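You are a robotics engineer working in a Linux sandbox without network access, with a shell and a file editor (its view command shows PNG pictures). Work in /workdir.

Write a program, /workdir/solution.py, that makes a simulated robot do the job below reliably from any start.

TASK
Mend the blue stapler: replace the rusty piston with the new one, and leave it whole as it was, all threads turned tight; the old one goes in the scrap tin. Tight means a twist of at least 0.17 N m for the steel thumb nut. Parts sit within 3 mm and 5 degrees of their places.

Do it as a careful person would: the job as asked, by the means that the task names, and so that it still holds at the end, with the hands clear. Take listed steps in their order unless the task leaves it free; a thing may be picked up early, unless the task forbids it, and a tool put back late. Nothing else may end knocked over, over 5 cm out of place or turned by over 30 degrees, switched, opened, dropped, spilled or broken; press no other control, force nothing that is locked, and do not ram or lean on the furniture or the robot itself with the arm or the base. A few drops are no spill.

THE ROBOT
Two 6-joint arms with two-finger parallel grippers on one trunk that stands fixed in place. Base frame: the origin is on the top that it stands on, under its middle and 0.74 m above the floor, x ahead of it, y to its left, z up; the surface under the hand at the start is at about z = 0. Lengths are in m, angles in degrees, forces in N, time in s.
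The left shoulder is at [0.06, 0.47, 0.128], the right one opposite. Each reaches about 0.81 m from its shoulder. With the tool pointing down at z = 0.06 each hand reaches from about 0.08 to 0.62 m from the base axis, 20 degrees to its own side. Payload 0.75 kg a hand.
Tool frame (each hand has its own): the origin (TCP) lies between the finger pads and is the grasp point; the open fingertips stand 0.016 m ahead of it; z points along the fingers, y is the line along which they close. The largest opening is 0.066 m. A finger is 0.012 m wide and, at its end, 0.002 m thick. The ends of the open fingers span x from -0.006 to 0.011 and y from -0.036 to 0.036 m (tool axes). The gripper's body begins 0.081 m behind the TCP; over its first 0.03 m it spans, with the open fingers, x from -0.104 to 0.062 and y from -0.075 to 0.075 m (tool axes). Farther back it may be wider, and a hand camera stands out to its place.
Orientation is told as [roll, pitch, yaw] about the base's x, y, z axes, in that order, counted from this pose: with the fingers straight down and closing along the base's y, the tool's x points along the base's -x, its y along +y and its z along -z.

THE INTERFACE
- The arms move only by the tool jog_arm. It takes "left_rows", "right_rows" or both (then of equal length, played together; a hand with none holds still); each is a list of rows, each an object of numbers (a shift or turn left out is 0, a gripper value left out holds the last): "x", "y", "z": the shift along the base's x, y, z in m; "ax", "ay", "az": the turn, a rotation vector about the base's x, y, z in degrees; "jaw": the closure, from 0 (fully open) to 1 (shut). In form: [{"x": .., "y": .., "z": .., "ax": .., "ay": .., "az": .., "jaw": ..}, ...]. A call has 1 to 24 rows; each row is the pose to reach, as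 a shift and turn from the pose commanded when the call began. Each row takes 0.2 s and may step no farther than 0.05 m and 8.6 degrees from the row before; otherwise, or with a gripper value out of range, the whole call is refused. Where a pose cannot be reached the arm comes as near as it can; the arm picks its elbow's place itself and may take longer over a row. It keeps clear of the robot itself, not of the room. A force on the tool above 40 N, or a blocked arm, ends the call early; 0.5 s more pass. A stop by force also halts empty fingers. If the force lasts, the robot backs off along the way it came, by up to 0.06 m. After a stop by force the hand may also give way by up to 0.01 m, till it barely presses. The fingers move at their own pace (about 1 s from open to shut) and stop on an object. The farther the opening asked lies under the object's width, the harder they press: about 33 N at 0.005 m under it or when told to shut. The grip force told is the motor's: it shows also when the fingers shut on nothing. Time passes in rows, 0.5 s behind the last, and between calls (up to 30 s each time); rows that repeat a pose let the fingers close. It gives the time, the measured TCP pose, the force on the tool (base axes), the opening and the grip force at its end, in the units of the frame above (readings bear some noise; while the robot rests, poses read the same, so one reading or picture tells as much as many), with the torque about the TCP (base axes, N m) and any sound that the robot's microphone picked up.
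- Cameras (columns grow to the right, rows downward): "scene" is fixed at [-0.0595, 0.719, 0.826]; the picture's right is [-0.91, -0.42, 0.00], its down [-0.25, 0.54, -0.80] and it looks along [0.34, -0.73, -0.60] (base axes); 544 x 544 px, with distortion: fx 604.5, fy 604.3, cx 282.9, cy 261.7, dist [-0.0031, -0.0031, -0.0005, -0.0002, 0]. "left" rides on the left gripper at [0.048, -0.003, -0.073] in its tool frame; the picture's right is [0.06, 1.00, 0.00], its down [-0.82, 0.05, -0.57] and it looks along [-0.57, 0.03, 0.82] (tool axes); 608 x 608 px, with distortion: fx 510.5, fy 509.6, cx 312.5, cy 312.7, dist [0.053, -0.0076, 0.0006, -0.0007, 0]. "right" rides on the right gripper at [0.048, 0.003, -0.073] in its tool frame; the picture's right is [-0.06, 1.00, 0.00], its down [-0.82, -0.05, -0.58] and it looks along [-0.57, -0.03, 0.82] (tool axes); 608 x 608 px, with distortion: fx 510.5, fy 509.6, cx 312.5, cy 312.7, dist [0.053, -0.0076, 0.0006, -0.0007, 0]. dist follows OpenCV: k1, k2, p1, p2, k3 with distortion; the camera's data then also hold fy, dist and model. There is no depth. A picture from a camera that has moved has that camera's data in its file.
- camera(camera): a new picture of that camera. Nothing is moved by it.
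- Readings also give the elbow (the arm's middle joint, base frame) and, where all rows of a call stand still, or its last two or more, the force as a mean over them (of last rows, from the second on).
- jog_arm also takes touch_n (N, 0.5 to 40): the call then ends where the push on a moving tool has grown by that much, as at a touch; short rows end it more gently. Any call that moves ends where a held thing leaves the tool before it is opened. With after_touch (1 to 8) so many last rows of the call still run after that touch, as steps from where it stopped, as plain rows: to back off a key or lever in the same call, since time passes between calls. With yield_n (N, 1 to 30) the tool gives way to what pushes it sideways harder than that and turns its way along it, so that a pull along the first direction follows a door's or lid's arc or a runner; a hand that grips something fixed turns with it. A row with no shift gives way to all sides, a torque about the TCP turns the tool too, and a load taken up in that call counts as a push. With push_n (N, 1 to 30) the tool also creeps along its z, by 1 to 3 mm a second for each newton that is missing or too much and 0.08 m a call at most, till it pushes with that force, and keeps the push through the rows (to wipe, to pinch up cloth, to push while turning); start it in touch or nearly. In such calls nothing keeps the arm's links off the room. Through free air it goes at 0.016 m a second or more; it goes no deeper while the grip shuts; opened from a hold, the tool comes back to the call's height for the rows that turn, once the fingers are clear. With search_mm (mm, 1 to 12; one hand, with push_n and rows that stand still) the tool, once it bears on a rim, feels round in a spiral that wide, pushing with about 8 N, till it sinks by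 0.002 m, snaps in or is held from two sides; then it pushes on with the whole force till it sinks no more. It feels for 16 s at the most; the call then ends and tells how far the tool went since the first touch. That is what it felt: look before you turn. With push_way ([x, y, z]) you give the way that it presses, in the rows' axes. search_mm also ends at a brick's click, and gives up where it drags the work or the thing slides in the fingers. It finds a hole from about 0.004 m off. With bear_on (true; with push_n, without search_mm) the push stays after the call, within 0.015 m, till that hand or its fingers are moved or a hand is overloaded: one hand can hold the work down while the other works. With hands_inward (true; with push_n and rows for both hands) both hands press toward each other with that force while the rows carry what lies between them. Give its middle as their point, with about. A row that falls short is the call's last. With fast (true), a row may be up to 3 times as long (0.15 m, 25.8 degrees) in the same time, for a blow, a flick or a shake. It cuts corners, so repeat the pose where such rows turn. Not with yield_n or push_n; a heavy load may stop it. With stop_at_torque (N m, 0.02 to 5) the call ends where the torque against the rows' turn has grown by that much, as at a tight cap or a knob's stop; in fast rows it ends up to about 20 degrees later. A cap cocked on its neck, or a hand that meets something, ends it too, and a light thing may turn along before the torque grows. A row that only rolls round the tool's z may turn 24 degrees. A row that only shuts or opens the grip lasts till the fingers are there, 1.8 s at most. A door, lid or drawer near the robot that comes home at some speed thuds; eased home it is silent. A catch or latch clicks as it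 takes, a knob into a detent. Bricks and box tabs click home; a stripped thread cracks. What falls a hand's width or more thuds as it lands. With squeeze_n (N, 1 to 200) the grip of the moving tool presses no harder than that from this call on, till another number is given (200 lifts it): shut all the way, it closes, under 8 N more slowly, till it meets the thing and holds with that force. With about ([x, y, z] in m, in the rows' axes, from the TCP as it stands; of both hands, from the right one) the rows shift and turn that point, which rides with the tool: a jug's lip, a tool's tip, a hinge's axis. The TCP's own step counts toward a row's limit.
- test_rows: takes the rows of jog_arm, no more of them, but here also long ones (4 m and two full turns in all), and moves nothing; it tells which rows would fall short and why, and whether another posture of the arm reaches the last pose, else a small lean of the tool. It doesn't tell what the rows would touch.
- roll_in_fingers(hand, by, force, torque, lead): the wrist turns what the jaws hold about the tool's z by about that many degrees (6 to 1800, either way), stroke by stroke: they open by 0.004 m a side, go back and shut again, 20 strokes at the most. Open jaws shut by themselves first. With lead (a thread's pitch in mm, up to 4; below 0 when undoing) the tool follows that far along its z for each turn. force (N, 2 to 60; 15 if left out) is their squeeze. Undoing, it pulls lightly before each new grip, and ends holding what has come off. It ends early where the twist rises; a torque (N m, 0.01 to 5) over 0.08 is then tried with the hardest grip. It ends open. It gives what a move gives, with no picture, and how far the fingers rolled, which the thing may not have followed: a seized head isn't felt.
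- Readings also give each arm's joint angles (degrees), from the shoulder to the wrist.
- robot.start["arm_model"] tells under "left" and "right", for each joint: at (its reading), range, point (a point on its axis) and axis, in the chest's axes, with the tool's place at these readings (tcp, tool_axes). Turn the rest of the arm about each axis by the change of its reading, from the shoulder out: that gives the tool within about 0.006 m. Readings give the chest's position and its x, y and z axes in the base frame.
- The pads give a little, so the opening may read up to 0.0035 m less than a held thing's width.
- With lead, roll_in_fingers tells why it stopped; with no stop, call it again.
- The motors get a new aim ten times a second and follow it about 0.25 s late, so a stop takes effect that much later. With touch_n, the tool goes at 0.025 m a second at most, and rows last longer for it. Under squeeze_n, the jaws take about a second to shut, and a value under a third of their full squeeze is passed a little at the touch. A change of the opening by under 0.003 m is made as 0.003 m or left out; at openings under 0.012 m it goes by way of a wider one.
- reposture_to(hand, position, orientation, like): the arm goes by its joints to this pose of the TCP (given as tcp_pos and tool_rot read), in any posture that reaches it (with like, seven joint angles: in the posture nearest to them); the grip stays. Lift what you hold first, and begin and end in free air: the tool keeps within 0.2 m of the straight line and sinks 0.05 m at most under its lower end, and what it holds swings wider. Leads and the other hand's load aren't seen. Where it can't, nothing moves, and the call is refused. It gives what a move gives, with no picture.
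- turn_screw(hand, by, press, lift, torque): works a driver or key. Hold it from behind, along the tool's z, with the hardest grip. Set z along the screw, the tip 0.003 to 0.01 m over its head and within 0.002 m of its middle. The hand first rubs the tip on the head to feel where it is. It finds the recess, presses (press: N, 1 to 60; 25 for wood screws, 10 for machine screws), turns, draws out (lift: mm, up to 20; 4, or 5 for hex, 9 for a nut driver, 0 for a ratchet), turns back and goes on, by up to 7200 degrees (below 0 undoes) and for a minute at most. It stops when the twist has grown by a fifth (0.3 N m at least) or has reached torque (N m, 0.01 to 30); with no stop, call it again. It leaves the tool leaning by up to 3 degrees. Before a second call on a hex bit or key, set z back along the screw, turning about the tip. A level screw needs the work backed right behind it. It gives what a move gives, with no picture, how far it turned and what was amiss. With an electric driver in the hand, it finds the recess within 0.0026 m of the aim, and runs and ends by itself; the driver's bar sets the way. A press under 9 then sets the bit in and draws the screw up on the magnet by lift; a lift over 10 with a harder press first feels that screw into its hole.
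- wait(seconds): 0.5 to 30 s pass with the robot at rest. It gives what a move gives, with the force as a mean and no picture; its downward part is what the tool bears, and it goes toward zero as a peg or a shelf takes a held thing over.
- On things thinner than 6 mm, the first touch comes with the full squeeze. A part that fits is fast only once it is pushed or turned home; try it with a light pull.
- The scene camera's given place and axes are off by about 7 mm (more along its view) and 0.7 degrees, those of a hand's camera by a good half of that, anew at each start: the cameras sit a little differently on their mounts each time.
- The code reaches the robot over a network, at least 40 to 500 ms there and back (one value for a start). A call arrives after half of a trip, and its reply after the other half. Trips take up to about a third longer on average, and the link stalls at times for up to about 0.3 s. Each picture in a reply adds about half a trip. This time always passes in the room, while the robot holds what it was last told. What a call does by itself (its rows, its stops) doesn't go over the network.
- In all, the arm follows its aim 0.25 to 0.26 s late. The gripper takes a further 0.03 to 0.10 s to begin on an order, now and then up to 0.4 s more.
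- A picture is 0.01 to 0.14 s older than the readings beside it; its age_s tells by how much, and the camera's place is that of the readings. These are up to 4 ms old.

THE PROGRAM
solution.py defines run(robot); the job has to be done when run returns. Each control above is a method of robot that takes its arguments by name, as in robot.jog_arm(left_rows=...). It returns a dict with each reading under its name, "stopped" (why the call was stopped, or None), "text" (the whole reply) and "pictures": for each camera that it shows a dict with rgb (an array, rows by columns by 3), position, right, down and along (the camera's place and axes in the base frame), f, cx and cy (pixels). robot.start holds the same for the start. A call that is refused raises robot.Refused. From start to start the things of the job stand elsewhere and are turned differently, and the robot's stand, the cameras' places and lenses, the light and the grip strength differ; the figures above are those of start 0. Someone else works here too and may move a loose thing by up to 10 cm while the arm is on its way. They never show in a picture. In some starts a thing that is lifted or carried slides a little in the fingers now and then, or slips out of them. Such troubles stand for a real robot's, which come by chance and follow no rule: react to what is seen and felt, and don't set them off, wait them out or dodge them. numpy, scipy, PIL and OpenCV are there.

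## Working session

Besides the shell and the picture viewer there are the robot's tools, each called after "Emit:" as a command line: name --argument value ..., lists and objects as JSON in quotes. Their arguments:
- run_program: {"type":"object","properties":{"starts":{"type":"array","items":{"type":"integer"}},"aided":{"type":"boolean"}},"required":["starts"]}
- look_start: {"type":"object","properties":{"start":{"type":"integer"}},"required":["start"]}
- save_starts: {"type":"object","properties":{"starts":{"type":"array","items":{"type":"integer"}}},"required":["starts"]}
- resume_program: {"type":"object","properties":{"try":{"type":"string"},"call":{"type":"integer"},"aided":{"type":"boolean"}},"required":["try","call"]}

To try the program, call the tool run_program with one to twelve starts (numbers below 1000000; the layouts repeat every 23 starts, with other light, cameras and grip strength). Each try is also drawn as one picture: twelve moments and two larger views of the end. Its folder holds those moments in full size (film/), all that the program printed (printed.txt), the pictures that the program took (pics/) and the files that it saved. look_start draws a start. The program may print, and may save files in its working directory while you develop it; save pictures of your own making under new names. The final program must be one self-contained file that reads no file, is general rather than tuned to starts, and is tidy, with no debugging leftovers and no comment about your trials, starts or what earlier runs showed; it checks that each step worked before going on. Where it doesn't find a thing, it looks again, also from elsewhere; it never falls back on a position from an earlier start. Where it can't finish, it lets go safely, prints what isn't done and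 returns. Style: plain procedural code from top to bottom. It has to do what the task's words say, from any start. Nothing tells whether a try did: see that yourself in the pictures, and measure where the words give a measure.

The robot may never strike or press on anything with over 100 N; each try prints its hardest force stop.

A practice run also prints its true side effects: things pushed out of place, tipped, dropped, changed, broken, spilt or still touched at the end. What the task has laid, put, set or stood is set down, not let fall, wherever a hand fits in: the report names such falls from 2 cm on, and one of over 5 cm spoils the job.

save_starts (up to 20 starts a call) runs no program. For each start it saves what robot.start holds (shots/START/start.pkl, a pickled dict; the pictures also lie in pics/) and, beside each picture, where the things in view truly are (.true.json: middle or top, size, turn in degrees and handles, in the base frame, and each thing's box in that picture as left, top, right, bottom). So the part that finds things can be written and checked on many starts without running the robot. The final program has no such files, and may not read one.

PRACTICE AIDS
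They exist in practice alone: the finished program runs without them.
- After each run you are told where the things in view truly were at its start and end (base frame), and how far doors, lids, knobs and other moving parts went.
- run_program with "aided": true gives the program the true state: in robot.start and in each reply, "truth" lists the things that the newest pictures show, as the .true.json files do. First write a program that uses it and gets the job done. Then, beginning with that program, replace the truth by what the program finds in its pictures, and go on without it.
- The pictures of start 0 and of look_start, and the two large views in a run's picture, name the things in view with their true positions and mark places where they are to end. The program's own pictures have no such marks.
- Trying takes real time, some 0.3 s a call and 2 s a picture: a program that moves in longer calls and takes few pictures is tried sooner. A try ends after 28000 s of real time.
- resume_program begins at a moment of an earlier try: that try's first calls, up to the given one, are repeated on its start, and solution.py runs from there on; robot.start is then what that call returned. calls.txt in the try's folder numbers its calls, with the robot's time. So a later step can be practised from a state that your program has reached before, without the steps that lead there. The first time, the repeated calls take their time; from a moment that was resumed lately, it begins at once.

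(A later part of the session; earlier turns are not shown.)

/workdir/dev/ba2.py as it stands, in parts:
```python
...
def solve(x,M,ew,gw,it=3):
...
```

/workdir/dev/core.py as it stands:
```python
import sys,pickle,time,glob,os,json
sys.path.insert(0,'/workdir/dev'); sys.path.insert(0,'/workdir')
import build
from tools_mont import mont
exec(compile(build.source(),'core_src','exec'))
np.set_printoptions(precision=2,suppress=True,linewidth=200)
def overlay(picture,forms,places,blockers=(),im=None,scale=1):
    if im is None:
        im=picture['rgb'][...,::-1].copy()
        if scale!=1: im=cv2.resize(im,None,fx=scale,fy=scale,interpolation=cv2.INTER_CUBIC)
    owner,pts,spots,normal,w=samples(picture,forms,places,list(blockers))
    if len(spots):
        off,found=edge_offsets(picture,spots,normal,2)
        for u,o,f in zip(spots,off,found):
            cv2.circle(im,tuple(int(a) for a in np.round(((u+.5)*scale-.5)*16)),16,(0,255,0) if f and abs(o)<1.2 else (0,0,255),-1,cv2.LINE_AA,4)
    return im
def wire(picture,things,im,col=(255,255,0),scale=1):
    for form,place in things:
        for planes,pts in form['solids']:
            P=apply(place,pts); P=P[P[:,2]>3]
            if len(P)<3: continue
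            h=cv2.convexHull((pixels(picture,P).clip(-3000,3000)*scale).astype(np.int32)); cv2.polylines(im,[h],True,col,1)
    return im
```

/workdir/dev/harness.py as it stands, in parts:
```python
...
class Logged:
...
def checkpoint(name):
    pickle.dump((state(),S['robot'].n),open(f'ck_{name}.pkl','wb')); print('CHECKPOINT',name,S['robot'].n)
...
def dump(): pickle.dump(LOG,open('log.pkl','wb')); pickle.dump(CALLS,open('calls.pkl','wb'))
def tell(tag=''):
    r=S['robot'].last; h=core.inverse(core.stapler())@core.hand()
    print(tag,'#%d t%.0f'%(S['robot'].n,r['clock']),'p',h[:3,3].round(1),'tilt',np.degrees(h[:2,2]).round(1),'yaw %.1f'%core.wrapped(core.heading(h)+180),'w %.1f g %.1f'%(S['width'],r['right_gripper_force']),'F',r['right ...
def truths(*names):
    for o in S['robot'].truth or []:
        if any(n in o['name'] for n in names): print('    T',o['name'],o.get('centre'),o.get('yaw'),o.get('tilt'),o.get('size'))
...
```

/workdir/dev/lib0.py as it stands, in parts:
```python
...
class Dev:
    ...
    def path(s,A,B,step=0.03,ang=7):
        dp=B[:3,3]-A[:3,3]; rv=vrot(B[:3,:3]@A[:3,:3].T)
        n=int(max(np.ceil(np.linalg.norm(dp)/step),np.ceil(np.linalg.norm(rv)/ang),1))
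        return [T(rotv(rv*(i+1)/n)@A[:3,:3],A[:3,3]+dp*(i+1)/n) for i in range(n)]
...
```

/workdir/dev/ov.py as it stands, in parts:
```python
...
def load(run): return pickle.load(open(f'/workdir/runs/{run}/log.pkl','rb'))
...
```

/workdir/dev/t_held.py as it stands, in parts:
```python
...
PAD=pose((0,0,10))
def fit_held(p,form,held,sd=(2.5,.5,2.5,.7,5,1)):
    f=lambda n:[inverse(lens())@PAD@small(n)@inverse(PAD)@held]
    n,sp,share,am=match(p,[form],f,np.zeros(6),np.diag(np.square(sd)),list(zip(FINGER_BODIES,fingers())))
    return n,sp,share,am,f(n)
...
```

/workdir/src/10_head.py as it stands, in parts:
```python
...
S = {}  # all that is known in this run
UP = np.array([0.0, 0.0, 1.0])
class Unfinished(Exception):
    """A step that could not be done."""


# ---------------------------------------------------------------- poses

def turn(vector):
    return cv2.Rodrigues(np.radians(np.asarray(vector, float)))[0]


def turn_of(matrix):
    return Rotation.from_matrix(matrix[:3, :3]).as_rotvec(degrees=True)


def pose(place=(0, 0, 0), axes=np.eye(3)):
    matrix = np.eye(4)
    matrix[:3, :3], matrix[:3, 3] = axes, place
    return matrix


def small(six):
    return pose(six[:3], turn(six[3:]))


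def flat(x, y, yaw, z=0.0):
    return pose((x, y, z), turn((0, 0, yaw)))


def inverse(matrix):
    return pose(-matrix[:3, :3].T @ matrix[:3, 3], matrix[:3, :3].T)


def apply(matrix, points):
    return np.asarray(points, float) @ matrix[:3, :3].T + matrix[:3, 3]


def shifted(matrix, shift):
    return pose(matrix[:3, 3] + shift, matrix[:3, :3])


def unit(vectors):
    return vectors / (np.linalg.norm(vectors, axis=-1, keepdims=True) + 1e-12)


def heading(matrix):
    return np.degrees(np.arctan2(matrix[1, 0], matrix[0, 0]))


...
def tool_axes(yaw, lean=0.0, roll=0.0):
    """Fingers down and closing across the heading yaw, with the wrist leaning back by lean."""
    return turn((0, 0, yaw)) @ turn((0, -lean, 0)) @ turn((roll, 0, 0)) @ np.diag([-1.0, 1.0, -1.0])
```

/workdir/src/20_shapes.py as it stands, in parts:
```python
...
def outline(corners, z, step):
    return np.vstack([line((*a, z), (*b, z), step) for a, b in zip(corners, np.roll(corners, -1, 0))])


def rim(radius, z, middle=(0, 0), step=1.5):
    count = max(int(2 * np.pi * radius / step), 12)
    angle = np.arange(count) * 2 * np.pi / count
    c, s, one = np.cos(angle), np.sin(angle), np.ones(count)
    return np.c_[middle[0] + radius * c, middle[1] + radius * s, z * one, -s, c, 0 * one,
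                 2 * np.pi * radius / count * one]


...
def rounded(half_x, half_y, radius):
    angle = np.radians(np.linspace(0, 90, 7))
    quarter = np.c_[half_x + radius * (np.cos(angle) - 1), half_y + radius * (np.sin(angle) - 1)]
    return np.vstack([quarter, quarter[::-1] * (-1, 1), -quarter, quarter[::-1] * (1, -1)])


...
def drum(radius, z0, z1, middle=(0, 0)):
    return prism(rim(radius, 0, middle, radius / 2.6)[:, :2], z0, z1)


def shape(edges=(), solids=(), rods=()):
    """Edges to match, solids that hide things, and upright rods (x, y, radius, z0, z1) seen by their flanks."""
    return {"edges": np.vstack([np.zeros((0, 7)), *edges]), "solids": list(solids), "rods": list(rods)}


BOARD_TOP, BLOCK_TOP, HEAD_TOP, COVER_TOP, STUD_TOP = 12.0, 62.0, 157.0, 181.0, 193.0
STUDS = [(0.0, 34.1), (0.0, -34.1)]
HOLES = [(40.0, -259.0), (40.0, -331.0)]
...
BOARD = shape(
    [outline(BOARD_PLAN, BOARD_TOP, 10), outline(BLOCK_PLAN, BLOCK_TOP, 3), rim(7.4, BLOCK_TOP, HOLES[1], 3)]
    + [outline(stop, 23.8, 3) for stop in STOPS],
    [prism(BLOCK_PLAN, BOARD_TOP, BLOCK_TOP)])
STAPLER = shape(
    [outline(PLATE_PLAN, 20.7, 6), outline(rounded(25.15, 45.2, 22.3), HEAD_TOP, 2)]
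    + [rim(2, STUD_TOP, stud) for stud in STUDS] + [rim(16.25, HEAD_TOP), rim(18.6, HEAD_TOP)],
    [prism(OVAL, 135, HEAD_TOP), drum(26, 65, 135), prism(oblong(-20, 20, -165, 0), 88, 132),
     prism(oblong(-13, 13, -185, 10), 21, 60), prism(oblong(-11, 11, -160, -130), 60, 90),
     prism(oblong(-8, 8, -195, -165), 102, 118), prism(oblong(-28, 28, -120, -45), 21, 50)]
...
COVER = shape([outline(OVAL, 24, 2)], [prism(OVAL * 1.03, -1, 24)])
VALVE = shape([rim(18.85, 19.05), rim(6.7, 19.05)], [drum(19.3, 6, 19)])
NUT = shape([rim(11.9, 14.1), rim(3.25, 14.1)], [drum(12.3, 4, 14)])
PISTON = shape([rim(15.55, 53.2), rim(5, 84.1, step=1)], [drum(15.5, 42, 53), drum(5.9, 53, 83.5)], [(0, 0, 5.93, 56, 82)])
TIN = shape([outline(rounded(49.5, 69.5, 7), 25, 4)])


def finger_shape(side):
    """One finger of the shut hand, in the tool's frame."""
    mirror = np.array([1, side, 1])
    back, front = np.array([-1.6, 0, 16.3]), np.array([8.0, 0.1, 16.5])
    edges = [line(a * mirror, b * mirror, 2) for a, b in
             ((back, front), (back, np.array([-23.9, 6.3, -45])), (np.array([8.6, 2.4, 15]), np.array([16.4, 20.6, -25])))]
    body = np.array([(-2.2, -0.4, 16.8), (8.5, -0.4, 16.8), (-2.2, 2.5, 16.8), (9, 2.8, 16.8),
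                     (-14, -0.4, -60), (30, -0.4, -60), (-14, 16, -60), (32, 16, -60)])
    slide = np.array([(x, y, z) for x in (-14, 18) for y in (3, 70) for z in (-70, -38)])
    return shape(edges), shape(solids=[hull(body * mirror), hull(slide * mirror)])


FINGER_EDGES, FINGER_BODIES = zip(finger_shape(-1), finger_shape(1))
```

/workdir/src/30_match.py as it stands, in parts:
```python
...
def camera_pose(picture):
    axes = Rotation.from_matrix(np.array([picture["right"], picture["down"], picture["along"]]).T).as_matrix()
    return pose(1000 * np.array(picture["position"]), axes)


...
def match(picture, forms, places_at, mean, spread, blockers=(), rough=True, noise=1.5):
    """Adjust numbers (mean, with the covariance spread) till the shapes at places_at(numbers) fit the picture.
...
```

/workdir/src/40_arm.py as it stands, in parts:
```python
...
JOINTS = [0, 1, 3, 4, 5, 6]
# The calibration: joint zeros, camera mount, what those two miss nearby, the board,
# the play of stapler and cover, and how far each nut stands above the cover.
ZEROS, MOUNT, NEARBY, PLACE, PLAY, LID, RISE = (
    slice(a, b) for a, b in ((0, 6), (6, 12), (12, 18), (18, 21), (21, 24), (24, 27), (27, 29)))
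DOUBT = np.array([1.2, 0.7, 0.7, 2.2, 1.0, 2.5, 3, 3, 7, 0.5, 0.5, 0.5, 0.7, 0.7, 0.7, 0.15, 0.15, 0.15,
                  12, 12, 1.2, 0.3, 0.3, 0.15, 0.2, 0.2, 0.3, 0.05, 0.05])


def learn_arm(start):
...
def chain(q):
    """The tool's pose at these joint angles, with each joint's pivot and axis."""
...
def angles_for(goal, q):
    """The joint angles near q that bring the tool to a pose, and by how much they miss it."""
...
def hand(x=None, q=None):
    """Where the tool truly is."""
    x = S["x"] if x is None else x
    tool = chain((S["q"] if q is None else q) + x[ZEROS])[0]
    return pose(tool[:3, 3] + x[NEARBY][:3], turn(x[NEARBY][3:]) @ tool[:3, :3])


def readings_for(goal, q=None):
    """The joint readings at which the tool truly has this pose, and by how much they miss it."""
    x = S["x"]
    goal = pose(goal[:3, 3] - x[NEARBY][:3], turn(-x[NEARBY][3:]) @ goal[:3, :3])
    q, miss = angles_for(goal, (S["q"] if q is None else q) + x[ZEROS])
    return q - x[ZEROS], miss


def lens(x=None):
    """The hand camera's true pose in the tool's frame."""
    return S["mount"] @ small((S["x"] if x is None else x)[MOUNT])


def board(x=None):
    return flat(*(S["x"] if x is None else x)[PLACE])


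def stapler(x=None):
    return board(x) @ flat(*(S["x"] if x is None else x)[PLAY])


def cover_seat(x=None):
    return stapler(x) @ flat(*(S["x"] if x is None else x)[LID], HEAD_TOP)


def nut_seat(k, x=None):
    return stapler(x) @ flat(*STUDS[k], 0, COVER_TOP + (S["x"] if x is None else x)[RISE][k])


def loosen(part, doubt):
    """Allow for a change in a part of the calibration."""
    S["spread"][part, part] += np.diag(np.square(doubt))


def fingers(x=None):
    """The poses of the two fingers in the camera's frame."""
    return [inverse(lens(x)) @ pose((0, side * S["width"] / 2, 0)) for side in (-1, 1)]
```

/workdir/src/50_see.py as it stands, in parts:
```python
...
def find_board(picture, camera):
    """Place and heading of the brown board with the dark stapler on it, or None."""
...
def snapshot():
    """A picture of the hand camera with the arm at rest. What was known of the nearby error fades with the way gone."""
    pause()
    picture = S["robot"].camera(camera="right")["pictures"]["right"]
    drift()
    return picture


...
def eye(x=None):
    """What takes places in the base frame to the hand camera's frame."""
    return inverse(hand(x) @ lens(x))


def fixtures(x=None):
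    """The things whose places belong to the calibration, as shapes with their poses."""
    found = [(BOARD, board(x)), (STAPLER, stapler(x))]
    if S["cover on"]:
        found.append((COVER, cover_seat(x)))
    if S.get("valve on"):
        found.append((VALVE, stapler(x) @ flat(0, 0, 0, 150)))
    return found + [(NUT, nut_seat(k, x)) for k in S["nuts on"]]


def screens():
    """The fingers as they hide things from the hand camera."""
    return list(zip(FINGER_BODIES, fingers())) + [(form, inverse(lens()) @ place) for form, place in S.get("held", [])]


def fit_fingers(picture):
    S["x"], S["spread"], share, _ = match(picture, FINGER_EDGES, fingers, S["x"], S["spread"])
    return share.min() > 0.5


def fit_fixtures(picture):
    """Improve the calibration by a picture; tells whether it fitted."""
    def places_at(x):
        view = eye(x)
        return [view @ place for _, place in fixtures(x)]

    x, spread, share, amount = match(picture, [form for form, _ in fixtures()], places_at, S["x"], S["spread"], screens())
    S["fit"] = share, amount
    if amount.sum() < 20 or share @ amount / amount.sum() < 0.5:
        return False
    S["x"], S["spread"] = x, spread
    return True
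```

```bash
cd /workdir; mkdir -p old && cp -r src old/src_v1 && cp -r dev old/dev_v1
python3 - <<'EOF'
import re
def sub(path, old, new):
    s=open(path).read(); assert s.count(old)==1,(path,old,s.count(old)); open(path,'w').write(s.replace(old,new))
sub('src/10_head.py','''    """A step that could not be done."""
''','''    """A step that could not be done."""


class Astray(Unfinished):
    """A part has left the fingers, or was not where they closed."""
''')
sub('src/20_shapes.py','''PISTON = shape([rim(15.55, 53.2), rim(5, 84.1, step=1)], [drum(15.5, 42, 53), drum(5.9, 53, 83.5)], [(0, 0, 5.93, 56, 82)])
TIN = shape([outline(rounded(49.5, 69.5, 7), 25, 4)])
''','''PISTON = shape([rim(15.55, 53.2), rim(5, 84.1, step=1)], [drum(15.5, 42, 53), drum(5.9, 53, 83.5)],
               [(0, 0, 5.93, 56, 82)])
TIN = shape([outline(rounded(49.5, 69.5, 7), 25, 4)])

# For each part: where its foot sits, the height of its foot when it first meets what guides it there,
# how far over its foot the fingertips take it, and its width there, with the opening and squeeze for it.
NUTS = ("near nut", "far nut")
PARTS = {name: dict(zip(("shape", "seat", "entry", "tips", "width", "opening", "squeeze"), row)) for name, *row in (
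    ("near nut", NUT, (*STUDS[1], COVER_TOP), STUD_TOP, 4.5, 24.3, 34, 20),
    ("far nut", NUT, (*STUDS[0], COVER_TOP), STUD_TOP, 4.5, 24.3, 34, 20),
    ("cover", COVER, (0, 0, HEAD_TOP), STUD_TOP, 8, 51.5, 66, 25),
    ("valve", VALVE, (0, 0, 150), 174, 9.5, 37.2, 50, 20),
    ("old piston", PISTON, (0, 0, 90), 132, 70, 10.4, 24, 200),
    ("new piston", PISTON, (0, 0, 90), 132, 70, 10.4, 24, 200))}
THREAD = 6.0  # how far a nut rises till it is free; one turn is one mm
''')
sub('src/40_arm.py','''# The calibration: joint zeros, camera mount, what those two miss nearby, the board,
# the play of stapler and cover, and how far each nut stands above the cover.
ZEROS, MOUNT, NEARBY, PLACE, PLAY, LID, RISE = (
    slice(a, b) for a, b in ((0, 6), (6, 12), (12, 18), (18, 21), (21, 24), (24, 27), (27, 29)))
DOUBT = np.array([1.2, 0.7, 0.7, 2.2, 1.0, 2.5, 3, 3, 7, 0.5, 0.5, 0.5, 0.7, 0.7, 0.7, 0.15, 0.15, 0.15,
                  12, 12, 1.2, 0.3, 0.3, 0.15, 0.2, 0.2, 0.3, 0.05, 0.05])
''','''# The calibration: joint zeros, camera mount, what those two miss nearby, the board,
# the stapler's play on it, and how far each part is off its seat (x, y, yaw, z).
ZEROS, MOUNT, NEARBY, PLACE, PLAY = (slice(a, b) for a, b in ((0, 6), (6, 12), (12, 18), (18, 21), (21, 24)))
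OFF = {name: slice(24 + 4 * k, 28 + 4 * k) for k, name in enumerate(PARTS)}
DOUBT = np.array([1.2, 0.7, 0.7, 2.2, 1.0, 2.5, 3, 3, 7, 0.5, 0.5, 0.5, 0.7, 0.7, 0.7, 0.15, 0.15, 0.15,
                  12, 12, 1.2, 0.3, 0.3, 0.15] + 2 * [0.05, 0.05, 0, 0.05] + 4 * [0.2, 0.2, 0.3, 0.05])
''')
sub('src/40_arm.py','''def cover_seat(x=None):
    return stapler(x) @ flat(*(S["x"] if x is None else x)[LID], HEAD_TOP)


def nut_seat(k, x=None):
    return stapler(x) @ flat(*STUDS[k], 0, COVER_TOP + (S["x"] if x is None else x)[RISE][k])
''','''def toward(place):
    """The heading from the shoulder to a place."""
    way = np.array(place) - S["pivots"][1]
    return np.degrees(np.arctan2(way[1], way[0]))


def seated(name, x=None):
    """A part's pose on the stapler. A nut counts as turned so that the hand comes straight from the shoulder."""
    place = stapler(x) @ pose(PARTS[name]["seat"]) @ flat(*(S["x"] if x is None else x)[OFF[name]])
    return pose(place[:3, 3], turn((0, 0, toward(place[:3, 3]) - 90))) if name in NUTS else place


def proud(name):
    """How far a part on the stapler stands above its seat."""
    return S["x"][OFF[name]][3]
''')
sub('src/40_arm.py','''def fingers(x=None):''','''def forget(name, height, doubt):
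    """Begin anew with a part's place on the stapler."""
    S["x"][OFF[name]] = 0, 0, 0, height
    S["spread"][OFF[name], :] = S["spread"][:, OFF[name]] = 0
    loosen(OFF[name], doubt)


def fingers(x=None):''')
EOF
cat > src/45_move.py <<'EOF'
# ---------------------------------------------------------------- moving

# A joint comes to rest short of its aim by what it gives under the load and by its friction.
GIVE = np.array([0.0, -1.3, -0.3, 0.0, 0.0, 0.0])
DRAG = np.array([0.13, 0.95, 0.3, 0.1, 0.15, 0.17])
READY = np.array([55.0, 15.0, 70.0, 0.0, 95.0, 0.0])  # a posture with the hand over the board
ROW = ("x", "y", "z", "ax", "ay", "az")
TIP = 16.5  # from the grasp point to the fingertips


def note(reply):
    """Take in the readings of a reply, and make sure that a held part is still there."""
    axes = Rotation.from_euler("xyz", reply["right_tool_rot"], degrees=True).as_matrix() @ tool_axes(0)
    read = pose(1000 * np.array(reply["right_tcp_pos"]), axes)
    S["q"] = angles_for(read, np.array(reply["right_joint angles"])[JOINTS])[0]
    S["width"] = 1000 * reply["right_width"]
    S["twist"] = -np.array(reply["right_ft_torque"]) @ axes[:, 2]
    if reply["stopped"]:
        S["aim"], S["unsure"] = S["q"].copy(), True
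    if S["held"] and S["width"] < PARTS[S["held"]]["width"] - 6:
        name, S["held"], S["aim"], S["unsure"] = S["held"], None, S["q"] + S["give"], True
        raise Astray(f"the {name} slipped out of the fingers")
    return reply


def commanded():
    return chain(S["aim"])[0]


def restate():
    """Tell the robot its aim outright, where it is not sure that both have the same one."""
    if S["unsure"]:
        aim, S["unsure"] = commanded(), False
        angles = Rotation.from_matrix(aim[:3, :3] @ tool_axes(0)).as_euler("xyz", degrees=True)
        note(S["robot"].reposture_to(hand="right", position=(aim[:3, 3] / 1000).tolist(), orientation=angles.tolist(),
                                     like=np.insert(S["q"], 2, 0).tolist()))


def between(start, end, step=30.0, angle=7.0):
    """Evenly spaced poses on the straight way to end."""
    shift, about = end[:3, 3] - start[:3, 3], turn_of(end @ inverse(start))
    count = int(max(np.linalg.norm(shift) / step, np.linalg.norm(about) / angle)) + 1
    return [pose(start[:3, 3] + shift * k / count, turn(about * k / count) @ start[:3, :3]) for k in range(1, count + 1)]


def jog(poses, opening=None, **options):
    """One call through poses as the motors read them, with the jaws at an opening."""
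    start = commanded()
    steps = [np.r_[(p[:3, 3] - start[:3, 3]) / 1000, turn_of(p @ inverse(start))] for p in poses]
    rows = [dict(zip(ROW, step.tolist())) for step in steps]
    if opening is not None:
        rows = [dict(row, jaw=float(np.clip(1 - opening / 66, 0, 1))) for row in rows]
    reply = S["robot"].jog_arm(right_rows=rows, **options)
    for p in poses:
        S["aim"] = angles_for(p, S["aim"])[0]
    return note(reply)


def play(poses, opening=None, **options):
    """Go through poses in as many rows and calls as it takes, unless something stops the arm."""
    poses = [p for a, b in zip([commanded()] + poses, poses) for p in between(a, b, 45, 8)]
    for first in range(0, len(poses), 24):
        reply = jog(poses[first:first + 24], opening, **options)
        if reply["stopped"]:
            break
    return reply


def jaws(opening, **options):
    return jog([commanded()], opening, **options)


def pause(seconds=0.5):
    return note(S["robot"].wait(seconds=seconds))


def allowed(q):
    return ((q > S["limits"][:, 0] + 1) & (q < S["limits"][:, 1] - 1)).all()


def angles_along(goal):
    """The joint readings for a goal and the way that each joint turns last when going straight there."""
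    q, way = S["q"], np.zeros(6)
    for place in between(hand(), goal):
        before, (q, miss) = q, readings_for(place, q)
        way = np.clip(way + (q - before) / 0.3, -1, 1)
    if miss > 1 or not allowed(q):
        raise Unfinished("a place is out of reach")
    return q, way


def move(goal, opening=None, step=30.0):
    """Go straight to a true pose."""
    restate()
    q, way = angles_along(goal)
    end = chain(q + S["give"] + way * DRAG)[0]
    if play(between(commanded(), end, step) + [end], opening)["stopped"]:
        pause(1)
        raise Unfinished("the arm was stopped on its way")


def settle(goal, across=0.9, high=1.5, point=(0, 0, TIP)):
    """Work against the joints' friction till a point of the tool is where a goal puts it."""
    restate()
    for count in range(12):
        error, twist = apply(goal, point) - apply(hand(), point), turn_of(goal @ inverse(hand()))
        ease = max(1, count / 5)
        if np.hypot(*error[:2]) < ease * across and abs(error[2]) < ease * high and np.linalg.norm(twist) < ease * 1.6:
            return
        tool, pivots, axes = chain(S["q"])
        slope = np.c_[np.radians(np.cross(axes, apply(tool, point) - pivots)), axes].T
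        weight = np.array([1, 1, 0.5 / high, 0.7, 0.7, 0.7])
        cost = np.array([0.1, 0.1 if abs(error[2]) > high else 30, 0.4, 0.2, 0.1, 0.1])
        slope = slope * weight[:, None]
        need = np.linalg.solve(slope.T @ slope + np.diag(cost ** 2), slope.T @ (weight * np.r_[error, twist]))
        way, wanted = np.clip(need / 0.08, -1, 1), S["q"] + need
        play(2 * [chain(wanted + S["give"] + way * DRAG)[0]])
        S["give"] = S["give"] + np.clip(wanted - S["q"], -0.5, 0.5) * np.array([0.3, 0.8, 0.25, 0.3, 0.25, 0.3])
        S["give"] = np.clip(S["give"], GIVE - DRAG - 0.4, GIVE + DRAG + 0.4)


def roll(by, rise=0.0, **options):
    """Turn the tool about its own axis, while the hand rises a little."""
    start, count = commanded(), int(abs(by) / 23) + 1
    steps = np.outer(np.arange(1, count + 1) / count, np.r_[0, 0, rise / 1000, start[:3, 2] * by])
    reply = S["robot"].jog_arm(right_rows=[dict(zip(ROW, step.tolist())) for step in steps], **options)
    S["aim"] = angles_for(shifted(start @ flat(0, 0, by), rise * UP), S["aim"] + by * np.eye(6)[5])[0]
    return note(reply)


def circle(radius, point):
    """Swing a point of the tool once round a small level circle, by the two joints that do that most exactly."""
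    tool, pivots, axes = chain(S["q"])
    slope = np.radians(np.cross(axes, apply(tool, point) - pivots)).T[:2] * (1, 0, 0, 0, 1, 0)
    ring = rim(radius, 0, step=radius)[:, :2] @ np.linalg.pinv(slope).T
    play([chain(S["aim"] + change)[0] for change in ring] + [commanded()])


def tipped(place, axes):
    """The tool's pose with its fingertips at a place."""
    return pose(np.array(place) - TIP * axes[:, 2], axes)


def tips(tool):
    return apply(tool, (0, 0, TIP))


def easy(goal):
    """Whether the arm reaches a pose with its elbow well bent."""
    q, miss = readings_for(goal, READY)
    return miss < 0.1 and q[2] > 28 and allowed(q)


def eased(goal):
    """A pose, leaned about the fingertips as little as it takes to reach it with ease."""
    axis = turn((0, 0, toward(tips(goal)))) @ (0, -1, 0)
    for lean in range(50):
        leaned = tipped(tips(goal), turn(lean * axis) @ goal[:3, :3])
        if easy(leaned):
            return leaned
    raise Unfinished("a place is out of reach")


def travel(goal, opening=None):
    """Go to a pose by way of a height that clears the stapler."""
    level = 238 if S["held"] and "piston" in S["held"] else 222
    if np.linalg.norm((tips(goal) - tips(hand()))[:2]) > 12:
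        for tool in hand(), goal:
            if tips(tool)[2] < level - 8:
                move(eased(shifted(tool, (level - tips(tool)[2]) * UP)))
    move(goal, opening)


EOF
python3 - <<'EOF'
s=open('/workdir/src/50_see.py').read()
i=s.index('def fixtures(')
s=s[:i]+'''def fixtures(x=None):
    """The things whose places belong to the calibration, by name, as shapes with their poses."""
    found = {"board": (BOARD, board(x)), "stapler": (STAPLER, stapler(x))}
    return found | {name: (PARTS[name]["shape"], seated(name, x)) for name in S["on"]}


def screens():
    """The fingers and what they hold, as they hide things from the hand camera."""
    held = [(PARTS[S["held"]]["shape"], inverse(lens()) @ S["in hand"])] if S["held"] else []
    return list(zip(FINGER_BODIES, fingers())) + held


def fit_fingers(picture):
    S["x"], S["spread"], share, _ = match(picture, FINGER_EDGES, fingers, S["x"], S["spread"])
    return share.min() > 0.5


def fit_fixtures(picture):
    """Improve the calibration by a picture, and note which things were seen where they should be."""
    def places_at(x):
        view = eye(x)
        return [view @ place for _, place in fixtures(x).values()]

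    forms = [form for form, _ in fixtures().values()]
    x, spread, share, amount = match(picture, forms, places_at, S["x"], S["spread"], screens())
    S["seen"] = []
    if amount.sum() > 20 and share @ amount > 0.5 * amount.sum():
        S["x"], S["spread"] = x, spread
        S["seen"] = [name for name, a, b in zip(fixtures(), share, amount) if a > 0.55 and b > 8]


def fit_held(picture):
    """Find out how the held part lies in the fingers; it may have slid along them or turned about their pads."""
    pads = pose((0, 0, 10))
    for doubt in 1, 3:
        def places_at(n):
            return [inverse(lens()) @ pads @ small(n) @ inverse(pads) @ S["in hand"]]

        spread = np.diag(np.square([2 * doubt, 0.5, 2 * doubt, 0.7, 4 * doubt, 1]))
        numbers, _, share, _ = match(picture, [PARTS[S["held"]]["shape"]], places_at, np.zeros(6), spread, screens()[:2])
        if share[0] > 0.6:
            S["in hand"] = lens() @ places_at(numbers)[0]
            S["seen"].append(S["held"])
            return


def fit_lying(picture, name, place, doubt=3.0):
    """Look for a loose thing near a place on the board; tells whether it is there."""
    form, view = TIN if name == "tin" else PARTS[name]["shape"], eye() @ board() @ place
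    blockers = screens() + [(solid, eye() @ where) for solid, where in fixtures().values()]
    numbers, _, share, amount = match(picture, [form], lambda n: [view @ flat(*n)], np.zeros(4),
                                      np.diag(np.square([doubt, doubt, doubt, 0.3])), blockers)
    if share[0] < 0.65 or amount[0] < 12:
        return False
    S["lying"][name] = place @ flat(*numbers[:2], numbers[2] if name in ("tin", "cover") else 0)
    return True


def look():
    """Take a picture and bring the calibration and the held part's place up to date."""
    picture = snapshot()
    fit_fixtures(picture)
    if S["held"]:
        fit_held(picture)
    return picture


'''
open('/workdir/src/50_see.py','w').write(s)
EOF
cat > src/60_steps.py <<'EOF'
# ---------------------------------------------------------------- taking and putting

PARKING = {"valve": (-120, -175), "near nut": (-120, -120), "far nut": (-120, -70), "cover": (-120, 20)}


def over_stapler(x, y, z, yaw, lean):
    return eased(stapler() @ pose((x, y, z), tool_axes(yaw, lean)))


def survey():
    """Find the board and calibrate the arm by looking at it from several sides."""
    picture = S["robot"].start["pictures"]["scene"]
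    S["x"][PLACE] = find_board(picture, camera_pose(picture))
    restate()
    picture = snapshot()
    fit_fingers(picture)
    fit_fixtures(picture)
    for view in (-30, -130, 310, 0, 10), (-20, -70, 270, 60, 15), (0, -30, 250, 90, 18), (-10, -34, 240, 20, 15):
        move(over_stapler(*view))
        look()
    if not {"stapler", "cover", *NUTS} <= set(S["seen"]):
        raise Unfinished("the stapler was not found")


def where(name):
    return seated(name) if name in S["on"] else board() @ S["lying"][name]


def grip_on(name, place, aside=-1.5):
    """The tool's pose for holding a part at a place. The wrist leans back as far as it must at the part's seat."""
    part = PARTS[name]
    top = seated(name)
    top[2, 3] = max(part["entry"], HEAD_TOP) + 6
    for lean in np.arange(0, 40, 0.5):
        grip = tipped(part["tips"] * UP, tool_axes(90, lean)) @ pose((aside, 0, 0))
        if easy(top @ grip):
            return place @ grip
    raise Unfinished(f"the seat of the {name} is out of reach")


def shut(name, squeeze):
    """Close the fingers on a part, with the arm at ease."""
    rest = chain(S["q"] + S["give"] + (0, 0.6, 0, 0, 0, 0))[0]
    play([commanded(), rest], 0, squeeze_n=squeeze)
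    if abs(S["width"] - PARTS[name]["width"]) > 3:
        jaws(PARTS[name]["opening"])
        raise Astray(f"the fingers missed the {name}")


def confirm(name):
    """Look whether a part is where it is thought to be."""
    picture = look()
    if name not in S["on"] and not fit_lying(picture, name, S["lying"][name]):
        raise Astray(f"the {name} is not where it was")


def come_to(name, aside=-1.5):
    """Bring the open fingers round a part."""
    grip = grip_on(name, where(name), aside)
    above = 212 - tips(grip)[2] if name in S["on"] else 35
    travel(eased(shifted(grip, above * UP)), PARTS[name]["opening"])
    confirm(name)
    move(grip_on(name, where(name), aside), step=8)
    confirm(name)
    settle(grip_on(name, where(name), aside))


def foot():
    """The pose of the held part."""
    return hand() @ S["in hand"]


def holding(place):
    """The tool's pose that puts the held part at a place."""
    return place @ inverse(S["in hand"])


def lift(name):
    """Grip a part and raise it clear of what guides it; tells whether it came along."""
    part, place = PARTS[name], where(name)
    shut(name, part["squeeze"])
    was_on = name in S["on"]
    S["held"], S["in hand"] = name, inverse(hand()) @ place
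    S["on"] = [other for other in S["on"] if other != name]
    S["lying"].pop(name, None)
    clear = max(part["entry"], HEAD_TOP) if was_on else BLOCK_TOP if "piston" in name else BOARD_TOP
    move(shifted(hand(), (clear + 10 - place[2, 3]) * UP), step=6)
    look()
    return foot()[2, 3] > clear + 1


def release(name):
    """Open the fingers and draw them up and off."""
    S["held"] = None
    jaws(PARTS[name]["opening"])
    move(shifted(hand(), 25 * UP), step=10)


def park(name):
    """Set the held part down on the board."""
    place = flat(*PARKING[name], 0, BOARD_TOP)
    travel(holding(shifted(board() @ place, 20 * UP)))
    look()
    for beyond in 5, 9, 13:
        move(holding(shifted(board() @ place, -beyond * UP)), step=8)
        if foot()[2, 3] < BOARD_TOP + 2:
            break
    S["lying"][name] = flat(*apply(inverse(board()), foot()[:3, 3])[:2], 0, BOARD_TOP)
    release(name)
    confirm(name)


def scrap():
    """Lay the held piston into the tin: its blade touches down first, then it leans over between slack fingers."""
    tin = board() @ S["lying"]["tin"]
    travel(tin @ pose((0, 10, 140), tool_axes(90, -30)))
    picture = look()
    if not fit_lying(picture, "tin", S["lying"]["tin"]):
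        raise Unfinished("the tin is not where it was")
    tin = board() @ S["lying"]["tin"]
    blade = apply(tin, (0, -38, 4))
    touch = shifted(hand(), blade - foot()[:3, 3])
    move(shifted(touch, -3 * UP), step=12)
    jaws(0, squeeze_n=5)
    S["held"] = None
    arm = apply(touch, (1.5, 0, 9.5)) - blade
    upright = np.degrees(np.arccos(unit(arm)[2]))
    for angle in 45, 55, 65, 72:
        move(shifted(touch, 0.96 * turn(tin[:3, 0] * (upright - angle)) @ arm - arm), step=6)
    jaws(26)
    move(shifted(hand(), tin[:3, :3] @ (0, 10, 70)))
    look()


def sink(place):
    """Lower the held part to a place, circling where it sticks; tells whether it got there."""
    radius = 1.5
    while foot()[2, 3] > place[2, 3] + 1.2 and radius < 6:
        before = foot()[2, 3]
        move(holding(shifted(place, max(before - place[2, 3] - 14, -5) * UP)), step=4)
        if foot()[2, 3] > max(before - 4, place[2, 3] + 1.2):
            circle(radius, S["in hand"][:3, 3])
            radius += 1
    return foot()[2, 3] < place[2, 3] + 2.5


def put_in(name):
    """Bring the held part into its seat; a nut only onto the end of its thread."""
    part, height = PARTS[name], THREAD if name in NUTS else 0
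    forget(name, height, np.zeros(4))
    if name == "valve":
        S["x"][OFF[name]][:2] = S["x"][OFF["new piston"]][:2]

    def level(z):
        return shifted(seated(name), (z - seated(name)[2, 3]) * UP)

    clear = max(part["entry"], HEAD_TOP)
    if "piston" in name:
        travel(eased(holding(shifted(level(clear + 11), -70 * stapler()[:3, 0]))))
        move(eased(holding(level(clear + 11))))
    else:
        travel(eased(holding(level(clear + 16))))
    loosen(PLAY, (0.3, 0.3, 0.2))
    for _ in range(4):
        look()
        move(holding(level(part["entry"] + 8)), step=8)
        look()
        settle(holding(level(part["entry"] + 4)), 0.8, 2.5, S["in hand"][:3, 3])
        if sink(seated(name)):
            break
        move(holding(level(part["entry"] + 10)), step=8)
    else:
        raise Unfinished(f"the {name} would not go in")
    S["on"].append(name)
    release(name)
    forget(name, height, (0.3, 0.3, 0, 1) if name in NUTS else (0.7, 0.7, 1, 1))
    loosen(PLAY, (0.5, 0.5, 0.2))
    look()


# ---------------------------------------------------------------- the nuts

def regrip(name, angle, squeeze):
    """Take a new grip on a nut, with the wrist rolled to an angle."""
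    if S["width"] < 30:
        jaws(PARTS[name]["opening"])
    restate()
    roll(angle - S["aim"][5])
    loosen(PLAY, (0.5, 0.5, 0.2))
    look()
    q = readings_for(grip_on(name, seated(name), 0))[0]
    settle(hand(q=np.r_[q[:5], S["q"][5]]), 1.4, 2)
    shut(name, squeeze)


def stroke(name, way, **options):
    """Turn a nut by one sweep of the wrist: way is 1 to screw it on and -1 to undo it."""
    regrip(name, -165 * way, 17)
    before = S["q"][5]
    reply = roll(330 * way, -0.9 * way, **options)
    S["x"][OFF[name]][3] = np.clip(proud(name) - (S["q"][5] - before) / 360, 0, THREAD)
    loosen(OFF[name], (0, 0, 0, 0.4))
    return reply


def unscrew(name):
    come_to(name, 0)
    for count in range(12):
        stroke(name, -1)
        if count >= 6 and proud(name) > THREAD - 0.7:
            break
    jaws(PARTS[name]["opening"])
    roll(-S["aim"][5])
    loosen(PLAY, (0.5, 0.5, 0.2))
    look()
    settle(grip_on(name, seated(name)))
    if not lift(name):
        raise Unfinished(f"the {name} would not come off")


def tighten(name):
    regrip(name, -20, 200)
    most = 0
    for _ in range(6):
        roll(3)
        most = max(most, S["twist"])
        if most > 0.28:
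            break
    jaws(PARTS[name]["opening"])
    return most > 0.22


def screw_on(name):
    come_to(name, 0)
    for _ in range(12):
        if stroke(name, 1, stop_at_torque=0.15)["stopped"] and proud(name) < 1:
            break
    tighten(name)
    move(eased(shifted(hand(), 25 * UP)), step=10)
    roll(-S["aim"][5])
    look()


# ---------------------------------------------------------------- the job

def begin(robot):
    S.update({"robot": robot, "on": ["old piston", "valve", "cover", *NUTS], "held": None, "lying": {},
              "give": GIVE, "unsure": True})
    learn_arm(robot.start)
    survey()
    S["lying"] = {"tin": flat(-95, -285, 0, BOARD_TOP), "new piston": flat(*HOLES[0], 0, 20)}


def take_off(name):
    if name in NUTS:
        unscrew(name)
    else:
        come_to(name)
        if not lift(name):
            raise Unfinished(f"the {name} would not come off")
    if name == "old piston":
        move(eased(shifted(hand(), -70 * stapler()[:3, 0])))
        scrap()
    else:
        park(name)


def put_on(name):
    come_to(name)
    lift(name)
    put_in(name)
    if name in NUTS:
        screw_on(name)


STEPS = ([(take_off, name) for name in (*NUTS, "cover", "valve", "old piston")]
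         + [(put_on, name) for name in ("new piston", "valve", "cover", *NUTS[::-1])])


def run(robot):
    begin(robot)
    for step, name in STEPS:
        step(name)
EOF
cat > dev/common.py <<'EOF'
"""Wraps the real source with logging, for practice runs."""
import core, harness, functools, traceback
from core import *
from harness import *
DEPTH=[0]
def clock(): return S['robot'].last.get('clock',0)
def say(*a): print('#%d t%.0f'%(S['robot'].n,clock()),' '*DEPTH[0],*a)
def brief(a): return ' '.join(str(x) if isinstance(x,(str,int)) else '%.1f'%x if isinstance(x,float) else '' for x in a)
def watch(name,after=None,before=False):
    f=getattr(core,name)
    @functools.wraps(f)
    def g(*a,**k):
        if before: say('>',name,brief(a))
        n0=S['robot'].n if 'robot' in S else 0
        DEPTH[0]+=before
        try: r=f(*a,**k)
        finally: DEPTH[0]-=before
        if after: after(r,a,k,n0)
        return r
    setattr(core,name,g); globals()[name]=g
def state_line():
    h=inverse(stapler())@hand(); r=S['robot'].last
    s='tips %s lean %s w %.1f'%(core.tips(h).round(1),np.degrees(h[:2,2]).round(1),S['width'])
    if S['held']:
        w=h@S['in hand']; s='foot %s tilt %s yaw %.1f w %.1f'%(w[:3,3].round(1),np.degrees(w[:2,2]).round(1),heading(w),S['width'])
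    return s+' F %s'%r.get('right_force')
LAST=[]
def a_match(r,a,k,n0): LAST.append((r[0],r[2],r[3]))
def a_fix(r,a,k,n0):
    _,sh,am=LAST[-1]; LAST.clear()
    say('fit',' '.join('%s:%.2f/%d'%(n[:5].replace(' ',''),s,m) for n,s,m in zip(fixtures(),sh,am) if m>0),'OK' if S['seen'] else 'FAILED','play',S['x'][PLAY].round(1),'proud',' '.join('%.1f'%proud(n) for n in S['on']))
def a_held(r,a,k,n0):
    say('held',S['held'],[(n.round(1),s.round(2)[0],int(m[0])) for n,s,m in LAST],state_line()); LAST.clear()
    truths({'old piston':'rusty','new piston':'new p','near nut':'nut','far nut':'nut'}.get(S['held'],S['held']))
def a_lying(r,a,k,n0):
    n,s,m=LAST[-1]; LAST.clear(); say('lying',a[1],r,n.round(1),s.round(2),m.round(), (board()@S['lying'][a[1]])[:3,3].round(1) if r else '')
def a_settle(r,a,k,n0):
    pt=a[3] if len(a)>3 else (0,0,16.5); say('settled in',S['robot'].n-n0,'err',(apply(hand(),pt)-apply(a[0],pt)).round(1),'give',S['give'].round(1))
def a_state(tag): return lambda r,a,k,n0: say(tag,brief(a),'' if isinstance(r,dict) or r is None else r,state_line())
def a_roll(r,a,k,n0):
    if S['width']<30: say('roll %.0f'%a[0],'q6 %.1f lead %.2f twist %.2f'%(S['q'][5],(S['aim']-S['q'])[5],S['twist']),state_line())
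def a_move(r,a,k,n0):
    if k.get('step',30)<=6: say('moved',state_line())
watch('match',a_match); watch('fit_fixtures',a_fix); watch('fit_held',a_held); watch('fit_lying',a_lying); watch('settle',a_settle)
watch('roll',a_roll); watch('move',a_move)
for n in ('shut','circle'): watch(n,a_state(n))
for n in ('come_to','lift','park','scrap','put_in','sink','unscrew','screw_on','tighten','release'): watch(n,a_state('< '+n),True)
def steps(first=0,last=99):
    for k,(step,name) in enumerate(core.STEPS):
        if first<=k<=last:
            say('=====',step.__name__,name); step(name); checkpoint('s%d'%k)
def guarded(f):
    try: f()
    except Exception: traceback.print_exc(file=sys.stdout)
    finally: dump()
EOF
cat > solution.py <<'EOF'
import sys; sys.path.insert(0,'/workdir/dev')
from common import *
def run(robot):
    def go():
        st,n=pickle.load(open('/workdir/runs/020_start0/ck_newover.pkl','rb'))
        S.update(st); S['robot']=Logged(robot,n)
        x=np.zeros(48); x[:24]=st['x'][:24]; sp=np.diag(DOUBT**2); sp[:24,:24]=st['spread'][:24,:24]
        S.update({'x':x,'spread':sp,'on':[],'held':'new piston','in hand':st['held'][0][1],'give':GIVE,
          'lying':{'valve':flat(-120,-173,0,12),'near nut':flat(-119,-119,0,12),'far nut':flat(-119,-68,0,12),'cover':flat(-120,20,0,12),'tin':flat(-95,-285,0,12)}})
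        put_in('new piston'); checkpoint('s5')
        steps(6)
    guarded(go)
EOF
python3 -c "import solution"; python3 -m pyflakes --version 2>/dev/null
```

```text
(no output)
```

Emit:
resume_program --try "020_start0" --call 363 --aided true

```text
start 0: the program ran to its end; ended at 839 s after 278 calls; force stops 0; side effects: none; picture: runs/022_start0/film.png
truly, at the start (base frame, m): new piston middle [0.36, -0.289, 0.062], turned -90.0 degrees; stapler head cover middle [0.32, -0.03, 0.169], turned -90.0 degrees; steel thumb nut middle [0.32, 0.004, 0.188], turned -90.0 degrees; steel thumb nut middle [0.32, -0.064, 0.188], turned -90.0 degrees; scrap tin top [0.225, -0.315, 0.016], turned -90.0 degrees; scrap tin middle [0.225, -0.315, 0.025], turned -90.0 degrees; seat foam middle [0.48, 0.6, 0.032]; clamped air stapler middle [0.32, -0.099, 0.103], turned -90.0 degrees; bare seat pad middle [0.48, 0.6, 0.008], turned -94.0 degrees; service board middle [0.3, -0.08, 0.031], turned -90.0 degrees; pliers middle [0.571, 0.305, 0.008], turned -2.0 degrees
truly, at the end (base frame, m): stapler head cover middle [0.319, -0.03, 0.169], turned -90.0 degrees; steel thumb nut middle [0.319, 0.004, 0.188], turned 70.0 degrees; steel thumb nut middle [0.319, -0.064, 0.188], turned -22.0 degrees; rusty piston middle [0.226, -0.303, 0.034], turned 54.0 degrees; scrap tin top [0.225, -0.315, 0.016], turned -90.0 degrees; clamped air stapler middle [0.319, -0.099, 0.103], turned -90.0 degrees; service board middle [0.3, -0.08, 0.031], turned -90.0 degrees; stapler leaflet middle [0.581, -0.11, 0.133], turned -95.0 degrees; scrap tin middle [0.225, -0.315, 0.025], turned -90.0 degrees; seat foam middle [0.48, 0.6, 0.032]; bare seat pad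 middle [0.48, 0.6, 0.008], turned -94.0 degrees; tape measure middle [0.524, 0.194, 0.033], turned -96.0 degrees; pliers middle [0.571, 0.305, 0.008], turned -2.0 degrees
l 330 q6 164.3 lead 0.72 twist 0.02 tips [ -0.2 -34.3 189. ] lean [-0.2 -0.4] w 23.9 F [0.8, 0.6, 0.8]
#613 t796   fit board:1.00/53 stapl:0.96/24 cover:1.00/49 farn:1.00/12 near:0.93/55 OK play [-0.5 -0.6  0.4] proud -0.1 -0.6 0.0 0.1 2.8
#613 t796   settled in 0 err [-0.  -0.1  1.3] give [-0.  -1.6 -0.6  0.1  0.2  0.1]
#614 t798   shut near nut 17  tips [ -0.3 -34.3 189.5] lean [-0.3 -0.3] w 24.2 F [-1.7, -3.8, -6.1]
#615 t802   roll 330 q6 164.5 lead 0.85 twist 0.04 tips [ -0.4 -34.2 189. ] lean [-0.4 -0.4] w 24.2 F [-0.3, -0.7, 0.9]
#619 t807   fit board:1.00/53 stapl:0.96/24 cover:1.00/49 farn:1.00/12 near:0.97/55 OK play [-0.5 -0.6  0.3] proud -0.1 -0.6 0.0 0.1 1.8
#619 t807   settled in 0 err [0.4 0.4 1.3] give [-0.  -1.6 -0.6  0.1  0.2  0.1]
#620 t810   shut near nut 17  tips [  0.2 -34.  188.6] lean [-0.3 -0.3] w 23.9 F [0.9, 1.9, 0.6]
#621 t813   roll 330 q6 164.6 lead 0.68 twist 0.03 tips [ -0.3 -33.8 187.9] lean [-0.4 -0.3] w 23.7 F [0.0, -1.0, 0.0]
#625 t819   fit board:1.00/53 stapl:0.96/24 cover:0.98/49 farn:1.00/11 near:0.95/55 OK play [-0.5 -0.6  0.3] proud -0.1 -0.6 0.0 0.1 0.9
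#625 t819   settled in 0 err [0.3 0.5 0.9] give [-0.  -1.6 -0.6  0.1  0.2  0.1]
#626 t821   shut near nut 17  tips [ -0.  -34.1 188.5] lean [-0.3 -0.2] w 23.9 F [1.5, 2.6, 8.3]
   ! 627 jog_arm 824.8 ['stopped in row 15 (right hand): the torque grew by the amount asked; the commanded pose is now the measured one']
#627 t825   roll 330 q6 136.0 lead 0.00 twist -0.09 tips [ -0.4 -34.1 187.4] lean [-0.4 -0.3] w 23.9 F [-0.2, 0.8, 0.3]
#627 t825   > tighten near nut
#632 t830    fit board:1.00/47 stapl:0.97/34 cover:0.89/46 farn:1.00/33 near:1.00/57 OK play [-1.  -0.3  0.3] proud -0.1 -0.6 0.0 0.2 0.1
#633 t831    settled in 1 err [0.4 0.4 1.3] give [-0.  -1.7 -0.4  0.1  0.1  0.1]
#634 t832    shut near nut 200  tips [ -0.  -33.8 186.8] lean [-0.2 -0.1] w 23.9 F [0.7, 1.4, 2.6]
#635 t833    roll 3 q6 -17.9 lead 1.26 twist 0.24 tips [ -0.  -33.8 186.8] lean [-0.2 -0.2] w 23.9 F [-1.0, -2.5, -2.0]
#636 t834    roll 3 q6 -14.6 lead 1.04 twist 0.29 tips [ -0.1 -34.3 186.9] lean [-0.2 -0.4] w 23.9 F [-2.0, -2.9, -1.2]
#637 t835   < tighten near nut True tips [ -0.7 -34.  186.8] lean [-0.4 -0.3] w 33.8 F [-0.8, -1.7, -0.8]
#641 t839   fit board:1.00/62 stapl:0.97/35 cover:0.93/63 farn:1.00/4 near:1.00/46 OK play [-1.1 -0.2  0.2] proud -0.1 -0.6 0.1 0.2 0.1
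#641 t839  < screw_on near nut  tips [ -1.4 -35.  216.8] lean [-0.2 -0.1] w 33.8 F [-3.2, -6.2, -3.5]
CHECKPOINT s9 641
```

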